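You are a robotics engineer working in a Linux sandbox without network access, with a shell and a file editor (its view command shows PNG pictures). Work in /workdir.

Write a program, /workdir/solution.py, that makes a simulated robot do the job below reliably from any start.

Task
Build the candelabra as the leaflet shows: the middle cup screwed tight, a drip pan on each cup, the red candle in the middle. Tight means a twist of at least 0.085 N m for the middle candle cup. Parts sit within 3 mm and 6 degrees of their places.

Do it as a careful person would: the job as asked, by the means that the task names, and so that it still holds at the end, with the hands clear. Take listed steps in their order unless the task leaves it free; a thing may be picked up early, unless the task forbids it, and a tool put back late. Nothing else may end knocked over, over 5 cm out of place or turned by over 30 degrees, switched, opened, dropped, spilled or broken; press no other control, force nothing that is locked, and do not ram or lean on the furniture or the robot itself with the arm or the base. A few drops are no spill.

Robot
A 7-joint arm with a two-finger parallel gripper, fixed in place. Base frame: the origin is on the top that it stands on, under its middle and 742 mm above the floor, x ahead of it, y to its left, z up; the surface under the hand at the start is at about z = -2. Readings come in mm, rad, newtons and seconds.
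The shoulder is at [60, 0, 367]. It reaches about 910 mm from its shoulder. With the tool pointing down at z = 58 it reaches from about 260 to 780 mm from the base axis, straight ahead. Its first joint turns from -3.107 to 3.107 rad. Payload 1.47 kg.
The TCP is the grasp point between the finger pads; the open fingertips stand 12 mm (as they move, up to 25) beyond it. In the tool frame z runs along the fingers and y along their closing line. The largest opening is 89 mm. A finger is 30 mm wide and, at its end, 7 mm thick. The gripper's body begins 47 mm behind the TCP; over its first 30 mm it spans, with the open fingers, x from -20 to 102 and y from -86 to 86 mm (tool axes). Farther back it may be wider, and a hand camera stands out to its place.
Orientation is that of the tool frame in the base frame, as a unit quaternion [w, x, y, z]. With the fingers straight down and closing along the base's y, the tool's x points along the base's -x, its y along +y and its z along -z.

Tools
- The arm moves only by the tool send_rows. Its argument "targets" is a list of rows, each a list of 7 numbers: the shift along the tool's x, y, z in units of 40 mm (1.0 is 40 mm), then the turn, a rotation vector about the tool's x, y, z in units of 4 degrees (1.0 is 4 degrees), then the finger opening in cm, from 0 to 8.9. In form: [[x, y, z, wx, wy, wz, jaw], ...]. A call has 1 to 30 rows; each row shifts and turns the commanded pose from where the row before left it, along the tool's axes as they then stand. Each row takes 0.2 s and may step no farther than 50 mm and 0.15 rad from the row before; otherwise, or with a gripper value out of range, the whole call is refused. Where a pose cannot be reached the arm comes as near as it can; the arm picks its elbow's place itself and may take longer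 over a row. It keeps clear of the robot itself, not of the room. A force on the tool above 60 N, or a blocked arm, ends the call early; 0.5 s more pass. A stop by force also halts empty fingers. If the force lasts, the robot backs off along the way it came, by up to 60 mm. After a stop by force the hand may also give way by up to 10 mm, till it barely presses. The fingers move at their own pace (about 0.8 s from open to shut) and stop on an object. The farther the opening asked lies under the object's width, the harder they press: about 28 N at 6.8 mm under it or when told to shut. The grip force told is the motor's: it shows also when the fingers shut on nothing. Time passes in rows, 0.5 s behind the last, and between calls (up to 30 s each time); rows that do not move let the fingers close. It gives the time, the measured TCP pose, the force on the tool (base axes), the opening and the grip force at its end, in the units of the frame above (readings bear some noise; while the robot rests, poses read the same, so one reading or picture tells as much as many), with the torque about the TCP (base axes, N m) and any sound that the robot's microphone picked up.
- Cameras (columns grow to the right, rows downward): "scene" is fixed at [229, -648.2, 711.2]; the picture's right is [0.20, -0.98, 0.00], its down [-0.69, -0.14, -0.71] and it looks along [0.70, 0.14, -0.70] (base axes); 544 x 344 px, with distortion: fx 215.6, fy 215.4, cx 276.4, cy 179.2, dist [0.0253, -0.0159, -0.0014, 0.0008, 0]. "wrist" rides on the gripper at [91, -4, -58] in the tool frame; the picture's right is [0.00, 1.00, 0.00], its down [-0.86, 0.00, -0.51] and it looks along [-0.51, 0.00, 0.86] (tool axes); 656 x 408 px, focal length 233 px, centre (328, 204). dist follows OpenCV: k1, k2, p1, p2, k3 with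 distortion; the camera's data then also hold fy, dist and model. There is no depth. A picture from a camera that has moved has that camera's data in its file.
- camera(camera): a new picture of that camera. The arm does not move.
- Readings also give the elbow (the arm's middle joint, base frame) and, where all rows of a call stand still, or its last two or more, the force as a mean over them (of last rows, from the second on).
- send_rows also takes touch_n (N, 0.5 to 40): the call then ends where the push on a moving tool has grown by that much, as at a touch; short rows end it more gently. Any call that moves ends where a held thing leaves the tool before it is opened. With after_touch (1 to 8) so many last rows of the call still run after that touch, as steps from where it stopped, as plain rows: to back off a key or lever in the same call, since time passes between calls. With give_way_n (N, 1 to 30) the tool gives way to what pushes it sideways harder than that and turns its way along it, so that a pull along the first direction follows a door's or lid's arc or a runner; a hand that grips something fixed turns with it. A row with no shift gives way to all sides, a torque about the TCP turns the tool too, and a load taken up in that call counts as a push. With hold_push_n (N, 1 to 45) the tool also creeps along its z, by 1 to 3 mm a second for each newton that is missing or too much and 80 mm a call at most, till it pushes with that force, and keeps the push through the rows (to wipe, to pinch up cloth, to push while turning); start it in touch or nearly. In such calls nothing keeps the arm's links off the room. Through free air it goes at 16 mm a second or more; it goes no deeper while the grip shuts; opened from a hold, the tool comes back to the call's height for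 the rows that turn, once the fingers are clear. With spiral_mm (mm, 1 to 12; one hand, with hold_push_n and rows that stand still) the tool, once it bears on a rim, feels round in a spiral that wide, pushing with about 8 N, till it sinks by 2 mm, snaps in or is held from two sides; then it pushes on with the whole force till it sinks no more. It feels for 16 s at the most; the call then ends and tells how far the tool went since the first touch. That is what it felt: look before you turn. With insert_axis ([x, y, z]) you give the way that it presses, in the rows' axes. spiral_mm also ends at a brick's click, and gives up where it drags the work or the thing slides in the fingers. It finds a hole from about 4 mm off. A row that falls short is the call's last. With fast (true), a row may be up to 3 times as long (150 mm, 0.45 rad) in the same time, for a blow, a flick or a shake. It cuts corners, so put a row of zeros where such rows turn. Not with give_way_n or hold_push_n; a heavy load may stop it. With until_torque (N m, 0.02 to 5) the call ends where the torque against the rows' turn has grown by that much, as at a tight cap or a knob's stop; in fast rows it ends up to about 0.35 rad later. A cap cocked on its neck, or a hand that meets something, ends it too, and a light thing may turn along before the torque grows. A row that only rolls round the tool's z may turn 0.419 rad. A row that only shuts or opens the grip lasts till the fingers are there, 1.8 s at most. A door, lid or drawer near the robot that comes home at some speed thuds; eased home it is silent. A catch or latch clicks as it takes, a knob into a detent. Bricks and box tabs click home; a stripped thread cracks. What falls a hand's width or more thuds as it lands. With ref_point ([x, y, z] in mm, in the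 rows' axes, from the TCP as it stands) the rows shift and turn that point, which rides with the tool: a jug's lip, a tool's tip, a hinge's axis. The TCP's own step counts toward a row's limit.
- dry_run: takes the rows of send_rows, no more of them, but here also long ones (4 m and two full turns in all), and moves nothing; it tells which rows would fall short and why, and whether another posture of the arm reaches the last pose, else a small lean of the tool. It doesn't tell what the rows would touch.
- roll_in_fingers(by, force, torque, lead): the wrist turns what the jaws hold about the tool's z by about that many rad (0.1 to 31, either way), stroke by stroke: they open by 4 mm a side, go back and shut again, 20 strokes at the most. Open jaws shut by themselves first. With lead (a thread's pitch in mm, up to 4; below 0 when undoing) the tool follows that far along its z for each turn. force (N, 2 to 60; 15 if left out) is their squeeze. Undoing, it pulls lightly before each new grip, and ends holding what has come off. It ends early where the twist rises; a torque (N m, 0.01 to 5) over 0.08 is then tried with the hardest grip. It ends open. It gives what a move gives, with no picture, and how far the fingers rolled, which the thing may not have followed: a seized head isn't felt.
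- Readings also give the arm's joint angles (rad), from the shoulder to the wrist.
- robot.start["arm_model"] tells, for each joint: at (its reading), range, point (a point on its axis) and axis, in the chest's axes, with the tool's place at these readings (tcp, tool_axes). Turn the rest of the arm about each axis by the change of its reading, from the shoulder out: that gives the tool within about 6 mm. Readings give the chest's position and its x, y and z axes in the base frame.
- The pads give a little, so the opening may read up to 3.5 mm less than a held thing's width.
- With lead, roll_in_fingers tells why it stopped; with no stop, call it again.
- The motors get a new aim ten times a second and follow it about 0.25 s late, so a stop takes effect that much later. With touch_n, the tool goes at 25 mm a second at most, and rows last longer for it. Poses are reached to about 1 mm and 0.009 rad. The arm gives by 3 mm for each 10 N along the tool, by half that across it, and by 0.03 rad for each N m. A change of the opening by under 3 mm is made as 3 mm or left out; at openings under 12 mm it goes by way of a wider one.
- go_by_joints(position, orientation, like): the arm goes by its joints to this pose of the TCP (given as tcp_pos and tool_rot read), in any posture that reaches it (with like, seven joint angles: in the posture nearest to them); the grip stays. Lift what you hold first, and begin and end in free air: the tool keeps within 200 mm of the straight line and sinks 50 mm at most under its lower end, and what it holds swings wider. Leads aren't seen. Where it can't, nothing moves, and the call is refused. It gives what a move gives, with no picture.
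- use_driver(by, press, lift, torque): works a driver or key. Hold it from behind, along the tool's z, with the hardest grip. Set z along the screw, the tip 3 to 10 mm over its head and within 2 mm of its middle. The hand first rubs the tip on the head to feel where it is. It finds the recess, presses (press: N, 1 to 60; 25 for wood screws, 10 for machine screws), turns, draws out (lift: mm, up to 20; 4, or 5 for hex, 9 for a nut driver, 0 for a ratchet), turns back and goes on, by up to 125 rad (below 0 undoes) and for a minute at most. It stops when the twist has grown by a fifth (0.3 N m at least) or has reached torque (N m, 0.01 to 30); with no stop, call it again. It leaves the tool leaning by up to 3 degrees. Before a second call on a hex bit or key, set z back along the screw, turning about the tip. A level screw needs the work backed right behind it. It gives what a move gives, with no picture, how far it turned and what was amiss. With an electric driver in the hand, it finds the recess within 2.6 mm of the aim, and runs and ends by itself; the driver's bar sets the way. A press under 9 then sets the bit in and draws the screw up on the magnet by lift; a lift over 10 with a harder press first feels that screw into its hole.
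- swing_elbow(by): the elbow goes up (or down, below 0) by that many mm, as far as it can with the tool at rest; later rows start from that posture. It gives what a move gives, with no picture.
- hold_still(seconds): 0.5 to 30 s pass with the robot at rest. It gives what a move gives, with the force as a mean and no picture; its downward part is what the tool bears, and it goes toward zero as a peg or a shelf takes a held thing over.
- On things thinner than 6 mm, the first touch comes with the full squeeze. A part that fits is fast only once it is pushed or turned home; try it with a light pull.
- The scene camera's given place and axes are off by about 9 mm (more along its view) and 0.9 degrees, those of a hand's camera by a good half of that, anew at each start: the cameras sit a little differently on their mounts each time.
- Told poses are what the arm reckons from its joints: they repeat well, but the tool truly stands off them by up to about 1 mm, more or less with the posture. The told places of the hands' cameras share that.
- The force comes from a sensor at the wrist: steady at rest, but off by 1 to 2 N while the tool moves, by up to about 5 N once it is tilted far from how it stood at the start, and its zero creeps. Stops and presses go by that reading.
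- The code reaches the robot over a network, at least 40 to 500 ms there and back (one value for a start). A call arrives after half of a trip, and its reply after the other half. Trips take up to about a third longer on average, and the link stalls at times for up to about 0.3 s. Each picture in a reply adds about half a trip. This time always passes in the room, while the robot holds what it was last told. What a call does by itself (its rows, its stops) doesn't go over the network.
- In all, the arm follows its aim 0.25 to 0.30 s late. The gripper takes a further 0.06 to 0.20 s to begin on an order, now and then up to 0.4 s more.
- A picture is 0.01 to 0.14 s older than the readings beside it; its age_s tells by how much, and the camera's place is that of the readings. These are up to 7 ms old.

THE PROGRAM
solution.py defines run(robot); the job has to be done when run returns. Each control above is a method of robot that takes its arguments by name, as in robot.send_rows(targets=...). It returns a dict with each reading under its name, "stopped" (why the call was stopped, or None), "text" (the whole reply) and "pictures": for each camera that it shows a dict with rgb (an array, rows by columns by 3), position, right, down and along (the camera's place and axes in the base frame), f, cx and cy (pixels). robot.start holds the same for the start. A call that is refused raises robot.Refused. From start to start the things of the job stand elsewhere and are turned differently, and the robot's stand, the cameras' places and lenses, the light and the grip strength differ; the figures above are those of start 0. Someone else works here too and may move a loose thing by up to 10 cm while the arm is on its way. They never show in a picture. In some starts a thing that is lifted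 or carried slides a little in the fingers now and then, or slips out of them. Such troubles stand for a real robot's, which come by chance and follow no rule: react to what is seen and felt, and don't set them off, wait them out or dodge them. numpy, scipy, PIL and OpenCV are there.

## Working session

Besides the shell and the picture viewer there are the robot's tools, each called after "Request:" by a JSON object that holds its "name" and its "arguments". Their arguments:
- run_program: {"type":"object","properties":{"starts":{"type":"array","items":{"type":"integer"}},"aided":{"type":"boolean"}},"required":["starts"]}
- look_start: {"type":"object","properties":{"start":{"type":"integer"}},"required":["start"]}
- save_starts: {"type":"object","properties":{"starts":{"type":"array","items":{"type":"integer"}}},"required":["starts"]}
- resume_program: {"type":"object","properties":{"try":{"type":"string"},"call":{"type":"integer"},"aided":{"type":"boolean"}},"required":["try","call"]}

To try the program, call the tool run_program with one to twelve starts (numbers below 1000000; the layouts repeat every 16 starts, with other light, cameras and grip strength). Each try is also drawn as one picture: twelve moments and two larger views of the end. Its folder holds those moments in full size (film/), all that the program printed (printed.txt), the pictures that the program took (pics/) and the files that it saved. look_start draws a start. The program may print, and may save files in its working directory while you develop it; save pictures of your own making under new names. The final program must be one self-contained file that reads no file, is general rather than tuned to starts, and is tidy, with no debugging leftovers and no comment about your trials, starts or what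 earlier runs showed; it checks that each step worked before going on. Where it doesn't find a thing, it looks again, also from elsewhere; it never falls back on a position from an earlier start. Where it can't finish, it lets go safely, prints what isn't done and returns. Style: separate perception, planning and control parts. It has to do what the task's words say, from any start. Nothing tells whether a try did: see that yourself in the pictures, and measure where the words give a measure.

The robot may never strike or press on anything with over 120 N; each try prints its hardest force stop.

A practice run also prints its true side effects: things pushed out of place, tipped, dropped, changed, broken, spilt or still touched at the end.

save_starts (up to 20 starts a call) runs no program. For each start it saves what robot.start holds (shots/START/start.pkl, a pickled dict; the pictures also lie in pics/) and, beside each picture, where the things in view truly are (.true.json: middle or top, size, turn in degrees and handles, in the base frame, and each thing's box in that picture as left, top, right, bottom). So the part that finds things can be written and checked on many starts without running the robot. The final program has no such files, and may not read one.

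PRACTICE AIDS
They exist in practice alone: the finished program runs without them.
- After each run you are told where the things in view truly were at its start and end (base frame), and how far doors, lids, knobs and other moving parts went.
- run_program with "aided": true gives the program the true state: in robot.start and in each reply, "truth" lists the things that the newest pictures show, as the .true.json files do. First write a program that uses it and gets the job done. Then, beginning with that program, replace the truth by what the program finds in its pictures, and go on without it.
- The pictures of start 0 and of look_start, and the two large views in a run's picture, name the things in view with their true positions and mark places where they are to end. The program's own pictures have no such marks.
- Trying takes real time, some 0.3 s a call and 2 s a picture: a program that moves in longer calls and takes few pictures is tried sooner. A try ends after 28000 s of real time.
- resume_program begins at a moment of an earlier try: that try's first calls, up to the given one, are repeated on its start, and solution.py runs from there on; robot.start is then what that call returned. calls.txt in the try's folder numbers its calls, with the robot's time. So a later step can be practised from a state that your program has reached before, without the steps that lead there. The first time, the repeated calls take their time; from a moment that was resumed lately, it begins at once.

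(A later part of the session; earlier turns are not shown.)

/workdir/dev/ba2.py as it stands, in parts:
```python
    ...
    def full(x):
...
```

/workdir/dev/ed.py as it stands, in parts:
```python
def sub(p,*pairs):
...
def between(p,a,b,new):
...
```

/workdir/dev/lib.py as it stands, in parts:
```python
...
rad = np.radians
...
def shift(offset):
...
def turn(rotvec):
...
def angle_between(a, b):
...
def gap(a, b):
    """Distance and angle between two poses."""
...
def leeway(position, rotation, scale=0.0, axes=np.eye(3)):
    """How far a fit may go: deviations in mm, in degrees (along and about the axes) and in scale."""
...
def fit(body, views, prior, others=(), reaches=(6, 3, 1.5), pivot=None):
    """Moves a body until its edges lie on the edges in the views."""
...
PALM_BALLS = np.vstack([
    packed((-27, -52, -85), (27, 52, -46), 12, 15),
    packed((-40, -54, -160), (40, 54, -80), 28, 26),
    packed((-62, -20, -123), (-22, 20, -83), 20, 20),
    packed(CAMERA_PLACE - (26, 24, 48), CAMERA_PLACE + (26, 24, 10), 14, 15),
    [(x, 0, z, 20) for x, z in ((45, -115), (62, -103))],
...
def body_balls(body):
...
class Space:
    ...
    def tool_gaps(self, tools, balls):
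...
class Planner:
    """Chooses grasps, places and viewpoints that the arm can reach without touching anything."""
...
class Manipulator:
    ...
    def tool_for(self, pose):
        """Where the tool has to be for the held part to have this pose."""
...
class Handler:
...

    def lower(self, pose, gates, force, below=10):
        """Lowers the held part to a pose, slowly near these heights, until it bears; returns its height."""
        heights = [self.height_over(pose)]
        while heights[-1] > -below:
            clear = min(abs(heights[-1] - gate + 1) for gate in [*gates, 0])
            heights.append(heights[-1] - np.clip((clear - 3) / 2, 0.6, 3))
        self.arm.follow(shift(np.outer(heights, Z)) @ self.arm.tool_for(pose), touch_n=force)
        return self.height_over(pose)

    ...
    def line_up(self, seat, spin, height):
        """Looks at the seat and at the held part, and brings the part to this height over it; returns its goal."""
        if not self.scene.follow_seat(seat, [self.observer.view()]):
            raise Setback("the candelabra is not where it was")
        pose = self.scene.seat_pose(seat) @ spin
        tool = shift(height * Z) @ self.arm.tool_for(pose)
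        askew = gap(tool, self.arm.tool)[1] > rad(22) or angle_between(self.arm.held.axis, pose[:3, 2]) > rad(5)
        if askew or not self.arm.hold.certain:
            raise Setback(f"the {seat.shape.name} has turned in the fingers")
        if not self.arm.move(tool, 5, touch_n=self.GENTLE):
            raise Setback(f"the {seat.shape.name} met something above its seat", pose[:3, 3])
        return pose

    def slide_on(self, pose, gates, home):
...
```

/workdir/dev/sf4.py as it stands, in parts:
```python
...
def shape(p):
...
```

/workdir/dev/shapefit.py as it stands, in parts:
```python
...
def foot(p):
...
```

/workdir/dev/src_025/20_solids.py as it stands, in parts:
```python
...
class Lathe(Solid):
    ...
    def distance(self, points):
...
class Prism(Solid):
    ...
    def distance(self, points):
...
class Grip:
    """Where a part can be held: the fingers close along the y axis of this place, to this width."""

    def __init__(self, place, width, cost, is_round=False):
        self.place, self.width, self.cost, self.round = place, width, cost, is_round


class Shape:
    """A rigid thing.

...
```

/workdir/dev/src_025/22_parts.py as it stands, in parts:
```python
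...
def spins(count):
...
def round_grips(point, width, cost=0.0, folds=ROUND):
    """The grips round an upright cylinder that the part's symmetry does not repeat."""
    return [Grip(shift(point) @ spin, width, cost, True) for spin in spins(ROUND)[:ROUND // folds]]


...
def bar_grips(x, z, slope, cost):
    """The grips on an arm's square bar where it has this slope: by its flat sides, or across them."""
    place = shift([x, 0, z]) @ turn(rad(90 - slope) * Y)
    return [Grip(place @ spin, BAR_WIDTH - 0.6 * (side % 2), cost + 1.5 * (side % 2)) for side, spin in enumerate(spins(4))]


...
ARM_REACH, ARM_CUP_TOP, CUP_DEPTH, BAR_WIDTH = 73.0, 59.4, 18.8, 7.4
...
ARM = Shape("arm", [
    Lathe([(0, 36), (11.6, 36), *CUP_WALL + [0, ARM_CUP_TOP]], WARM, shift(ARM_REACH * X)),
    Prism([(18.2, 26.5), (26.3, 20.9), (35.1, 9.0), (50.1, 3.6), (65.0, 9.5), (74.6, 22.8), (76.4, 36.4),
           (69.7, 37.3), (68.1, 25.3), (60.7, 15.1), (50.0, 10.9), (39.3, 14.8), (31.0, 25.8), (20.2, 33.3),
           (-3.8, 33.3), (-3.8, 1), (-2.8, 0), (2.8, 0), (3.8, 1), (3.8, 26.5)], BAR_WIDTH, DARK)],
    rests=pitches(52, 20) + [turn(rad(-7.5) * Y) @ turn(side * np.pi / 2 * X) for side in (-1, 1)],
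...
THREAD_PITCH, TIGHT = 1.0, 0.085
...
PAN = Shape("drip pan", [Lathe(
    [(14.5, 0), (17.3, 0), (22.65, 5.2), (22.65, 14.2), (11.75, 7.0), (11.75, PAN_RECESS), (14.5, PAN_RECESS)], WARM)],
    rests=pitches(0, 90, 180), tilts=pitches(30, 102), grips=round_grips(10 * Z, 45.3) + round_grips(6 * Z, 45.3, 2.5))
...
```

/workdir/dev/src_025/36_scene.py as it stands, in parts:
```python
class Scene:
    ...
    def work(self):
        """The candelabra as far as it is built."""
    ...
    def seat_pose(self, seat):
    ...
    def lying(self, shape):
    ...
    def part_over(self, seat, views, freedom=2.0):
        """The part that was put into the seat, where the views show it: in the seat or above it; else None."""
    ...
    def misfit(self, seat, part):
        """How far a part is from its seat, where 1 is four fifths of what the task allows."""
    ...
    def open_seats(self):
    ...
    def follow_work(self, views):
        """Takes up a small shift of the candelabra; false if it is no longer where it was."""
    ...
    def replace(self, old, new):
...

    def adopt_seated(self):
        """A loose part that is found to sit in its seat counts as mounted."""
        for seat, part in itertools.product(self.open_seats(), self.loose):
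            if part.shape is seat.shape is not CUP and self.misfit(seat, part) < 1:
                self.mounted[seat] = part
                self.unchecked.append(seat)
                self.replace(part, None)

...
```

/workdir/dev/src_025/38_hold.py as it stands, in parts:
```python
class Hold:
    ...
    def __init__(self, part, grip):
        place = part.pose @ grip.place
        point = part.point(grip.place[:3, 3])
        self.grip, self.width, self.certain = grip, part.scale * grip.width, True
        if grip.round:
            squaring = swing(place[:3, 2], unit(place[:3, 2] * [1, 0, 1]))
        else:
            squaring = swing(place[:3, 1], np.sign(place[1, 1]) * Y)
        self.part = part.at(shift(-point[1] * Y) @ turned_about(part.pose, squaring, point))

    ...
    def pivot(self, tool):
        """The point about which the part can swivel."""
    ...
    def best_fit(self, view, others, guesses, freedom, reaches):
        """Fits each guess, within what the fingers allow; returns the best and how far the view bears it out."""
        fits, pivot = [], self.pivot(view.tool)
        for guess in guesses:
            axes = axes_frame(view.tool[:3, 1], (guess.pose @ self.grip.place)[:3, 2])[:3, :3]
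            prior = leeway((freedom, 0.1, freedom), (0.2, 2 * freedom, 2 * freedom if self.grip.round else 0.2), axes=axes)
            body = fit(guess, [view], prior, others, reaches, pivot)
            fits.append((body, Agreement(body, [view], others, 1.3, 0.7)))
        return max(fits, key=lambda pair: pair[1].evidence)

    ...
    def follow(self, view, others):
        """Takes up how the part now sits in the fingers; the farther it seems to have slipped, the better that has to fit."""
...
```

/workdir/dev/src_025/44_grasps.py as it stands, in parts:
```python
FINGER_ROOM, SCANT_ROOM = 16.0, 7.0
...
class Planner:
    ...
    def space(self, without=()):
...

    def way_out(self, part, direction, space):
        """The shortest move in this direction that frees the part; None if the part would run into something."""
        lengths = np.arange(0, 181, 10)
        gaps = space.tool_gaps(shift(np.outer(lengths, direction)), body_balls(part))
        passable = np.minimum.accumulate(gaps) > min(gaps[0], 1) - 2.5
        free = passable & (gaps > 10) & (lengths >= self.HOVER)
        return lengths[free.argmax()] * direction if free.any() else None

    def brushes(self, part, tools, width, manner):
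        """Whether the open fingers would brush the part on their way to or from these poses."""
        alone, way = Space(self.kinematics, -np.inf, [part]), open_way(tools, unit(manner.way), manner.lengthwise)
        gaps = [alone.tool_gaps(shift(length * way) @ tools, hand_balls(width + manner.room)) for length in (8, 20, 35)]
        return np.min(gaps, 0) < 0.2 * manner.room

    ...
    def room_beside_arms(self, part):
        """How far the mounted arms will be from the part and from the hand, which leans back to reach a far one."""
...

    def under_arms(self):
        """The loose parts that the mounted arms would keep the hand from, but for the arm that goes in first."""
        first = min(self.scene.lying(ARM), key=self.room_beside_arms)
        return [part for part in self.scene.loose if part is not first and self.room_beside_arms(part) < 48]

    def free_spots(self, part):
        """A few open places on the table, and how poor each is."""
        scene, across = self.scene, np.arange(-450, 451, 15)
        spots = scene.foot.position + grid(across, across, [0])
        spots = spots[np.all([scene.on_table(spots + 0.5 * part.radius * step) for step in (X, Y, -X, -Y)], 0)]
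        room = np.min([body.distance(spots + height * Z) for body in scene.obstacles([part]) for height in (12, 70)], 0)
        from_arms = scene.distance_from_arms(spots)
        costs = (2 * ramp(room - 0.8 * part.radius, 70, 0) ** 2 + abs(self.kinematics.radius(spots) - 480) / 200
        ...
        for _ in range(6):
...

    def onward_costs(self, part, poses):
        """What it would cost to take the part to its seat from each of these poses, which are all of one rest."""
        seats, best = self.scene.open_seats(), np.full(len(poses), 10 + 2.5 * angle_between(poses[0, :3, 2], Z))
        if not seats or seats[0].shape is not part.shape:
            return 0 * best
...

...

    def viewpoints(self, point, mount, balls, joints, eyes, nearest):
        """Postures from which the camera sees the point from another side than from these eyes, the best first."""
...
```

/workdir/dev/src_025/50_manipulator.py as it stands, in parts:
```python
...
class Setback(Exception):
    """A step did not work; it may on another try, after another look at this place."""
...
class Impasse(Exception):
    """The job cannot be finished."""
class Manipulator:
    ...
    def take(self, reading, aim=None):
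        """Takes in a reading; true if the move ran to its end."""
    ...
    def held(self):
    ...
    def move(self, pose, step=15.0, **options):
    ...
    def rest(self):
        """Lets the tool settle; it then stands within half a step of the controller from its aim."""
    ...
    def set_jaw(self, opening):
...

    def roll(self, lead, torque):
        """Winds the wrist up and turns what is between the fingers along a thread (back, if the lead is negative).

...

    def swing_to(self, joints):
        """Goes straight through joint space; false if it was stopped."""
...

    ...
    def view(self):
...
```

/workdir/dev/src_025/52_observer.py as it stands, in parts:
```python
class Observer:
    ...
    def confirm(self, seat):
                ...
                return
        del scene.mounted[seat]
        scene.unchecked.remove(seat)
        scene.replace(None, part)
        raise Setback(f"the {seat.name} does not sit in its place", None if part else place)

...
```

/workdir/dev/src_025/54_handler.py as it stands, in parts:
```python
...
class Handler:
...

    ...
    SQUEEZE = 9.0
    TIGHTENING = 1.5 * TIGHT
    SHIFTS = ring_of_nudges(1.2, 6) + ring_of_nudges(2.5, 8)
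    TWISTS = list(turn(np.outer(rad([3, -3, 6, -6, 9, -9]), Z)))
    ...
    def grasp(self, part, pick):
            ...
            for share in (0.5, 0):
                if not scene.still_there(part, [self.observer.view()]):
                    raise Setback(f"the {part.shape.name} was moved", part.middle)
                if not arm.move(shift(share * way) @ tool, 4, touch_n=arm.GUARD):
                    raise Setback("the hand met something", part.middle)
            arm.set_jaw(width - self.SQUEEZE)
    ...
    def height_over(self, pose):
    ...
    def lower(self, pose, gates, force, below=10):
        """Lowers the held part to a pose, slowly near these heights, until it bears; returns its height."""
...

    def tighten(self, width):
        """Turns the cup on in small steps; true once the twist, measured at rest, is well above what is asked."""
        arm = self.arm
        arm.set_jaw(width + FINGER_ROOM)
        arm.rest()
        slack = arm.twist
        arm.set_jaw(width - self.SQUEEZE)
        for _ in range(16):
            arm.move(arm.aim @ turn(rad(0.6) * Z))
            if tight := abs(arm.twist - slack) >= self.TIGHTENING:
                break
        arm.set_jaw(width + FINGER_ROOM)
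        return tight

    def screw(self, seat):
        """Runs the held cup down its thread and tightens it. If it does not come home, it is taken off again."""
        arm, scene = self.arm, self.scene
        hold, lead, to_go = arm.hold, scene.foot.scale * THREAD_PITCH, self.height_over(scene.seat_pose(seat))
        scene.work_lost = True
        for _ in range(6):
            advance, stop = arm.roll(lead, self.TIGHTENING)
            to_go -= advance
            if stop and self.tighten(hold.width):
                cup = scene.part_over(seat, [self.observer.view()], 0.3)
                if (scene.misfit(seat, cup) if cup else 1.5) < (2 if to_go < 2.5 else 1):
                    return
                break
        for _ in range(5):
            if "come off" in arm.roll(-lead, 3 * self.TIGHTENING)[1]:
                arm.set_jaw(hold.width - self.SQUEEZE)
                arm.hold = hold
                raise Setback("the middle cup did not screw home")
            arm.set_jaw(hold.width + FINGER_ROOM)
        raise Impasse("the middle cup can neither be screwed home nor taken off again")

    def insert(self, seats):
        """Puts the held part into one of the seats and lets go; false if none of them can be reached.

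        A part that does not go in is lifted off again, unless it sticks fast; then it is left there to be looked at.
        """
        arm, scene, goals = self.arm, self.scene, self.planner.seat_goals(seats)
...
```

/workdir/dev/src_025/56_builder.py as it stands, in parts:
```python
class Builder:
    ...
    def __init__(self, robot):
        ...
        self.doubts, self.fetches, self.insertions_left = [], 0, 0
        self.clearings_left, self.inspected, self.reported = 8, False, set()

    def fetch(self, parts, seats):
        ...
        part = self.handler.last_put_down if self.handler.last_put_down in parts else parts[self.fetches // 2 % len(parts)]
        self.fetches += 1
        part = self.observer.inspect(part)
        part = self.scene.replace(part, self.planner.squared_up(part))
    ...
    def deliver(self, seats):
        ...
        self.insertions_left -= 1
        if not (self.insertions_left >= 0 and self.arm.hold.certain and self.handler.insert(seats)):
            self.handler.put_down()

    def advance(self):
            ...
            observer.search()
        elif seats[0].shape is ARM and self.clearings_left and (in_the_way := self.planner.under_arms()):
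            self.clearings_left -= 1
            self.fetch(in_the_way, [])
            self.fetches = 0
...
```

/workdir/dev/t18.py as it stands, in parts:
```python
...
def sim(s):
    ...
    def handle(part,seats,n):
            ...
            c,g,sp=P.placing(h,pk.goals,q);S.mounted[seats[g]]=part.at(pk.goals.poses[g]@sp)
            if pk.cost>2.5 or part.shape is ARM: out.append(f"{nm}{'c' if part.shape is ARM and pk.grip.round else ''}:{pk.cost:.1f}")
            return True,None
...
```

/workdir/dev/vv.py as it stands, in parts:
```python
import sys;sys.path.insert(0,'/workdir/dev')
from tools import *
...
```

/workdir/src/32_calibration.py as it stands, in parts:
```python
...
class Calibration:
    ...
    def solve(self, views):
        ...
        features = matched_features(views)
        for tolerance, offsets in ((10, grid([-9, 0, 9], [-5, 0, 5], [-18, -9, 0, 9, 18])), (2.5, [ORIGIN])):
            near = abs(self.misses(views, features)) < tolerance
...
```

```bash
cd /workdir && cat > /tmp/e.py <<'P'
import sys; sys.path.insert(0,'/workdir/dev')
from ed import *
# 6 grip play
sub('src/20_solids.py','''    """Where a part can be held: the fingers close along the y axis of this place, to this width."""

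    def __init__(self, place, width, cost, is_round=False):
        self.place, self.width, self.cost, self.round = place, width, cost, is_round
''','''    """Where a part can be held: the fingers close along the y axis of this place, to this width.

    play: the axes of the place about which the part can turn between the pads.
    """

    def __init__(self, place, width, cost, play="y"):
        self.place, self.width, self.cost, self.play = place, width, cost, play
''')
sub('src/22_parts.py','Grip(shift(point) @ spin, width, cost, True)','Grip(shift(point) @ spin, width, cost, "yz")',
'''    return [Grip(place @ spin, BAR_WIDTH - 0.6 * (side % 2), cost + 1.5 * (side % 2)) for side, spin in enumerate(spins(4))]
''','''    return [*[Grip(place @ spin, BAR_WIDTH, cost) for spin in spins(4)[::2]],
            *[Grip(place @ spin, BAR_WIDTH - 0.6, cost + 1.5, "xy") for spin in spins(4)[1::2]]]
''')
sub('src/38_hold.py','        if grip.round:','        if "z" in grip.play:',
'''        fits, pivot = [], self.pivot(view.tool)
''','''        fits, pivot = [], self.pivot(view.tool)
        turning = [2 * freedom if axis in self.grip.play else 0.2 for axis in "xyz"]
''',
'''            prior = leeway((freedom, 0.1, freedom), (0.2, 2 * freedom, 2 * freedom if self.grip.round else 0.2), axes=axes)
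            body = fit(guess, [view], prior, others, reaches, pivot)
''','''            body = fit(guess, [view], leeway((freedom, 0.1, freedom), turning, axes=axes), others, reaches, pivot)
''')
sub('dev/t18.py','pk.grip.round',"'z' in pk.grip.play")
sub('src/32_calibration.py','[-18, -9, 0, 9, 18]','np.arange(-27, 28, 9)')
# 1 way out
between('src/44_grasps.py','    def way_out','    def brushes','''    def way_out(self, part, direction, space):
        """The shortest move in this direction that frees the part; None if it would run into something or graze the work."""
        lengths = np.arange(0, 181, 5)
        moves = np.outer(lengths, direction)
        gaps = space.tool_gaps(shift(moves), body_balls(part))
        from_work = part.distance(self.scene.work.surface - moves[:, None]).min(1)
        passable = np.logical_and.accumulate((gaps > min(gaps[0], 1) - 2.5) & (from_work > min(from_work[0], 8) - 2))
        free = passable & (gaps > 10) & (lengths > self.HOVER)
        return moves[free.argmax()] if free.any() else None

''')
# 3 clearing
between('src/44_grasps.py','    def under_arms','    def free_spots','''    def under_arms(self, shape):
        """The loose parts that mounted parts of this shape would keep the hand from, but for the one that goes in first."""
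        first, needed = min(self.scene.lying(shape), key=self.room_beside_arms), {ARM: 48, PAN: 36}.get(shape, 0)
        return [part for part in self.scene.loose if needed and part is not first and self.room_beside_arms(part) < needed]

''')
# 4
sub('src/44_grasps.py','''        seats, best = self.scene.open_seats(), np.full(len(poses), 10 + 2.5 * angle_between(poses[0, :3, 2], Z))
''','''        seats, best = self.scene.open_seats(), self.random.uniform(9.5, 10.5, len(poses)) + 2.5 * angle_between(poses[0, :3, 2], Z)
''',
'''    def viewpoints(''','''    def stroke(self, tool, joints):
        """How far to wind the wrist up, and how far it can then turn a screw without the hand touching anything."""
        rolls = 0.08 * np.arange(-60, 61)
        blocked = rolls[self.space().tool_gaps(tool @ turn(np.outer(rolls, Z)), PALM_BALLS) < 8]
        low, high = max(blocked[blocked < 0], default=rolls[0]), min(blocked[blocked > 0], default=rolls[-1])
        stroke = min(high - low, 2.35)
        return np.clip(-stroke / 2 - joints[6], low, high - stroke), stroke

    def viewpoints(''')
between('src/50_manipulator.py','    def roll(','    def swing_to','''    def twist_by(self, angle, step=0.13, **options):
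        """Turns the tool about its own axis; false if it was stopped."""
        angles = np.linspace(0, angle, 2 + int(abs(angle) / step))[1:]
        return self.follow(self.aim @ turn(np.outer(angles, Z)), **options)

    def unscrew(self, lead, torque):
        """Turns what is between the fingers some way back along its thread; true if it has come off."""
        self.twist_by(1 - self.joints[6])
        reading = self.robot.roll_in_fingers(by=-15, force=20, torque=torque, lead=-float(lead))
        self.take(reading)
        return "come off" in (reading["stopped"] or "")

''')
between('src/54_handler.py','    def tighten','    def insert','''    def tighten(self, width):
        """Turns the cup on in small steps; true once the twist, measured at rest, is well above what is asked."""
        arm, twists = self.arm, []
        arm.set_jaw(width + FINGER_ROOM)
        arm.rest()
        slack = arm.twist
        arm.set_jaw(width - self.SQUEEZE)
        while len(twists) < 16 and max(twists, default=0) < 1.5 * TIGHT:
            arm.twist_by(rad(0.6))
            twists.append(abs(arm.twist - slack))
        return max(twists) >= 1.5 * TIGHT or np.median(twists[8:]) >= 1.15 * TIGHT

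    def run_down(self, width, lead, to_go):
        """Turns the cup down its thread in slow strokes and tightens it; returns how much of the way was left, if it is tight."""
        arm = self.arm
        winding, stroke = self.planner.stroke(arm.tool, arm.joints)
        arm.twist_by(winding)
        for _ in range(80):
            start = arm.aim
            arm.set_jaw(width - self.SQUEEZE)
            tight = not arm.twist_by(stroke, 0.08, until_torque=TIGHT) and self.tighten(width)
            arm.set_jaw(width + FINGER_ROOM)
            to_go -= (advance := lead * gap(start, arm.aim)[1] / (2 * np.pi))
            if tight or to_go < -2:
                return to_go if tight else None
            arm.move(start @ shift(advance * Z))
        return None

    def screw(self, seat):
        """Screws the held cup tight and looks whether it is home. If it is not, it is taken off again."""
        arm, scene = self.arm, self.scene
        lead, to_go = scene.foot.scale * THREAD_PITCH, self.height_over(scene.seat_pose(seat))
        hold, arm.hold = arm.hold, None
        left = self.run_down(hold.width, lead, to_go)
        views = [self.observer.view()]
        cup = scene.follow_work(views) and scene.part_over(seat, views, 0.5)
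        scene.work_lost = True
        if left is not None and (scene.misfit(seat, cup) if cup else 1.5) < (2 if left < 2.5 else 1):
            return
        for _ in range(5):
            off = arm.unscrew(lead, 5 * TIGHT)
            arm.set_jaw(hold.width + (-self.SQUEEZE if off else FINGER_ROOM))
            if off:
                arm.hold = hold
                raise Setback("the middle cup did not screw home")
        raise Impasse("the middle cup can neither be screwed home nor taken off again")

''')
sub('src/54_handler.py','''    TIGHTENING = 1.5 * TIGHT
''','',
'''        self.observer.view()
        height = self.lower(pose, [], self.LIGHT, 20)
''','''        self.observer.view()
        pose = self.planner.resting_as_held(arm.held, pose)
        height = self.lower(pose, [], self.LIGHT, 20)
''')
# builder
sub('src/56_builder.py','''        self.clearings_left, self.inspected, self.reported = 8, False, set()
''','''        self.clearings, self.inspected, self.reported = Counter(), False, set()
''',
'''        self.fetches += 1
''','''        self.fetches, self.inspected = self.fetches + 1, False
''',
'''        if not (self.insertions_left >= 0 and self.arm.hold.certain and self.handler.insert(seats)):
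''','''        ready = self.insertions_left >= 0 and self.arm.hold.certain and self.arm.held.shape is seats[0].shape
        if not (ready and self.handler.insert(seats)):
''',
'''        elif seats[0].shape is ARM and self.clearings_left and (in_the_way := self.planner.under_arms()):
            self.clearings_left -= 1
''','''        elif self.clearings[seats[0].shape] < 8 and (in_the_way := self.planner.under_arms(seats[0].shape)):
            self.clearings[seats[0].shape] += 1
''')
sub('src/52_observer.py','''        del scene.mounted[seat]
        scene.unchecked.remove(seat)
        scene.replace(None, part)
''','''        scene.dismount(seat, part)
''')
sub('src/36_scene.py','''    def adopt_seated(self):''','''    def dismount(self, seat, part):
        """The seat is empty again and its part, if seen, loose; so is a candle that stands in the way of a pan."""
        later = [other for other in self.mounted if seat.shape is PAN and other.shape in CANDLES and other.carrier is seat.carrier]
        self.loose += [self.mounted.pop(other) for other in later] + [part] * (part is not None)
        del self.mounted[seat]
        self.unchecked = [other for other in self.unchecked if other in self.mounted]

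    def adopt_seated(self):''')
P
python3 /tmp/e.py; dev/lg.sh 025_start16 0 2000 "REFUSED|put_down|SETBACK" 170 | head -12
```

```text
[213] put_down  -> None  
[245] put_down  -> None  cpu=1.7
[327] put_down  -> None  cpu=1.5
[407] REFUSED send_rows row 1 steps farther than a row can; nothing moved
[415] put_down  -> None  cpu=3.3
[420] fetch SETBACK a part is not where it was
[465] put_down  -> None  
[569] put_down  -> None  cpu=3.0
[691] put_down  -> None  
[723] put_down  -> None  
[755] put_down  -> None  
[787] put_down  -> None  
```

```bash
cd /workdir && cat > /tmp/e.py <<'P'
import sys; sys.path.insert(0,'/workdir/dev')
from ed import *
sub('src/54_handler.py','''        pose = self.planner.resting_as_held(arm.held, pose)
''','''        self.hover(pose, Planner.HOVER - 5, rad(12))
''',
'''    def lower(self, pose''','''    def hover(self, pose, height, leaning):
        """Brings the held part to this height over a pose, unless it was seen to lean by more than so much."""
        arm, name = self.arm, self.arm.held.shape.name
        tool = shift(height * Z) @ arm.tool_for(pose)
        if gap(tool, arm.tool)[1] > rad(22) or angle_between(arm.held.axis, pose[:3, 2]) > leaning:
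            raise Setback(f"the {name} has turned in the fingers")
        if not arm.move(tool, 5, touch_n=self.GENTLE):
            raise Setback(f"the {name} met something above its place", pose[:3, 3])

    def lower(self, pose''',
'''        pose = self.scene.seat_pose(seat) @ spin
        tool = shift(height * Z) @ self.arm.tool_for(pose)
        askew = gap(tool, self.arm.tool)[1] > rad(22) or angle_between(self.arm.held.axis, pose[:3, 2]) > rad(5)
        if askew or not self.arm.hold.certain:
            raise Setback(f"the {seat.shape.name} has turned in the fingers")
        if not self.arm.move(tool, 5, touch_n=self.GENTLE):
            raise Setback(f"the {seat.shape.name} met something above its seat", pose[:3, 3])
        return pose
''','''        if not self.arm.hold.certain:
            raise Setback(f"the {seat.shape.name} cannot be made out between the fingers")
        pose = self.scene.seat_pose(seat) @ spin
        self.hover(pose, height, rad(5))
        return pose
''')
sub('src/54_handler.py','def hover(self, pose, height, leaning):','def hover(self, pose, height, most_lean):','pose[:3, 2]) > leaning:','pose[:3, 2]) > most_lean:')
P
python3 /tmp/e.py; dev/build.sh dev/lib.py dev/debug.py; dev/build.sh solution.py dev/debug.py; python3 -c "import sys; sys.path.insert(0,'dev'); import lib" ; cat dev/t18.py
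```

```text
from t17 import *
import glob
def sim(s):
    if isinstance(s,str):
        b=undump(s);S,P,K=b.scene,b.planner,b.planner.kinematics;S.mark_tabletop();s=s.split('/')[-3]
    else:
        S=scene(s);K=Kinematics(start(s));P=Planner(K,S)
    lib.log=lambda *a:0
    out=[];t0=time.process_time();q=np.zeros(7);worst=0
    def handle(part,seats,n):
        nonlocal worst
        part=S.replace(part,P.squared_up(part));t=time.process_time();pk=P.choose_pick(part,seats,n);worst=max(worst,time.process_time()-t)
        tl=round(np.degrees(angle_between(part.axis,Z)));nm=part.shape.name.split()[-1][:4]+(f'{tl}' if tl>5 else '')
        if not pk: out.append(f'{nm}:NONE');return None,part
        tool=part.pose@pk.grasp;h=Hold(part.at(inverse(pk.grasp)),pk.grip);S.replace(part,None)
        if pk.goals.seats:
            c,g,sp=P.placing(h,pk.goals,q);S.mounted[seats[g]]=part.at(pk.goals.poses[g]@sp)
            if pk.cost>2.5 or part.shape is ARM: out.append(f"{nm}{'c' if part.shape is ARM and 'z' in pk.grip.play else ''}:{pk.cost:.1f}")
            return True,None
        pose=P.resting_place(h,tool,q);out.append(f'{nm}>({pk.cost:.0f})')
        if pose is None: out.append('NOREST');return None,S.replace(None,part)
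        return False,S.replace(None,part.at(pose))
    while seats:=S.open_seats():
        if seats[0].shape is ARM:
            for p in P.under_arms() if S.lying(ARM) else []: out.append('*');handle(p,[],1)
        parts=sorted(S.lying(seats[0].shape),key=P.room_beside_arms);done=False
        for part in parts:
            for n in range(1,5):
                done,part=handle(part,seats,n)
                if done is not False: break
            if done: break
        if not done:
            if parts: S.replace(part,None);out.append('FAIL')
            S.mounted[seats[0]]=Body(seats[0].shape,S.seat_pose(seats[0]),S.foot.scale)
    print(s,' '.join(out),f'cpu={time.process_time()-t0:.0f}/{worst:.0f}',flush=True)
if __name__=='__main__': pmap(sim,[int(a) if a.isdigit() else a for a in sys.argv[1:]] or STARTS)
```

```bash
cd /workdir/dev && sed -i 's/P.under_arms()/P.under_arms(ARM)/' t18.py && timeout 560 python3 t18.py 2>&1 | cut -c1-220
```

```text
1 arm53:3.8 arm53:3.4 arm52>(11) arm20:2.0 arm53>(8) arm20:1.9 coll>(16) coll:3.0 cup85>(6) cpu=22/2
0 * pan>(2) arm53>(8) arm52:2.2 arm52>(11) arm52:2.2 arm91>(27) arm90c:5.2 arm53>(8) arm52:2.3 coll:2.6 cup84>(6) pan:3.0 pan>(10) cpu=36/6
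2 colu:2.7 * coll>(3) * cup84>(4) arm53>(9) arm20:2.0 arm90>(16) arm20:2.0 arm21:2.4 arm53>(12) arm20:2.2 coll:3.1 cup86>(43) cup86>(6) cpu=29/5
3 arm52>(10) arm20:2.1 arm53>(16) arm20:2.2 arm52:3.9 armc:1.9 coll:3.0 cup85>(5) cpu=22/5
4 arm53>(9) arm20:2.0 arm53>(16) arm52:2.8 arm53>(16) arm52:2.9 arm53>(9) arm52:2.8 coll:2.8 cup85>(5) cpu=26/5
5 * coll>(3) * pan>(2) arm53>(9) arm20:1.9 arm53>(44) arm52>(9) arm20:1.9 arm53>(9) arm20:2.0 arm52>(10) arm20:2.0 coll:3.2 cup85>(6) cpu=28/4
6 * cup85>(3) arm53:3.7 arm52>(18) arm20:1.9 arm9c:3.4 arm53>(9) arm20:2.0 coll:3.3 cup86>(4) cpu=19/2
8 * pan>(2) * pan>(2) arm53:3.9 arm53>(11) arm52:2.3 arm53>(9) arm52:2.3 arm53>(8) arm52:2.3 coll:2.7 cup85>(6) cpu=30/4
9 arm52>(9) arm20:2.0 arm53>(9) arm20:2.0 arm89>(27) arm90c:5.5 arm52>(9) arm20:2.0 coll:3.2 cup86>(44) cup86>(5) cpu=30/5
10 arm90>(15) arm20:2.0 arm53:3.6 arm20c:3.2 arm53>(9) arm52:2.5 coll:2.9 cup85>(5) cpu=19/4
11 arm53>(9) arm20:2.1 armc:1.8 arm52>(10) arm20:2.1 arm53:3.5 coll:2.8 cup85>(8) cpu=22/5
12 * pan>(2) arm52>(13) arm20:2.2 arm21>(14) arm20:2.1 arm52>(10) arm20:2.1 arm53>(9) arm20:2.1 coll:3.3 cup85>(5) cpu=28/4
13 * pan>(2) arm53>(9) arm20:2.0 arm20c:3.9 arm52>(9) arm20:2.1 arm91>(17) arm20:2.2 coll:2.9 cup85>(5) cpu=24/5
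14 * coll>(2) * cup84>(3) arm90>(26) arm90c:5.1 arm53:4.2 arm53>(13) arm52:2.4 arm53>(8) arm52:2.4 pan:4.5 cpu=22/4
15 * pan>(2) arm21c:4.1 arm53>(10) arm20:2.1 arm53:3.6 arm53>(11) arm20:2.1 coll:2.9 cup85>(43) cup86>(5) cpu=22/3
```

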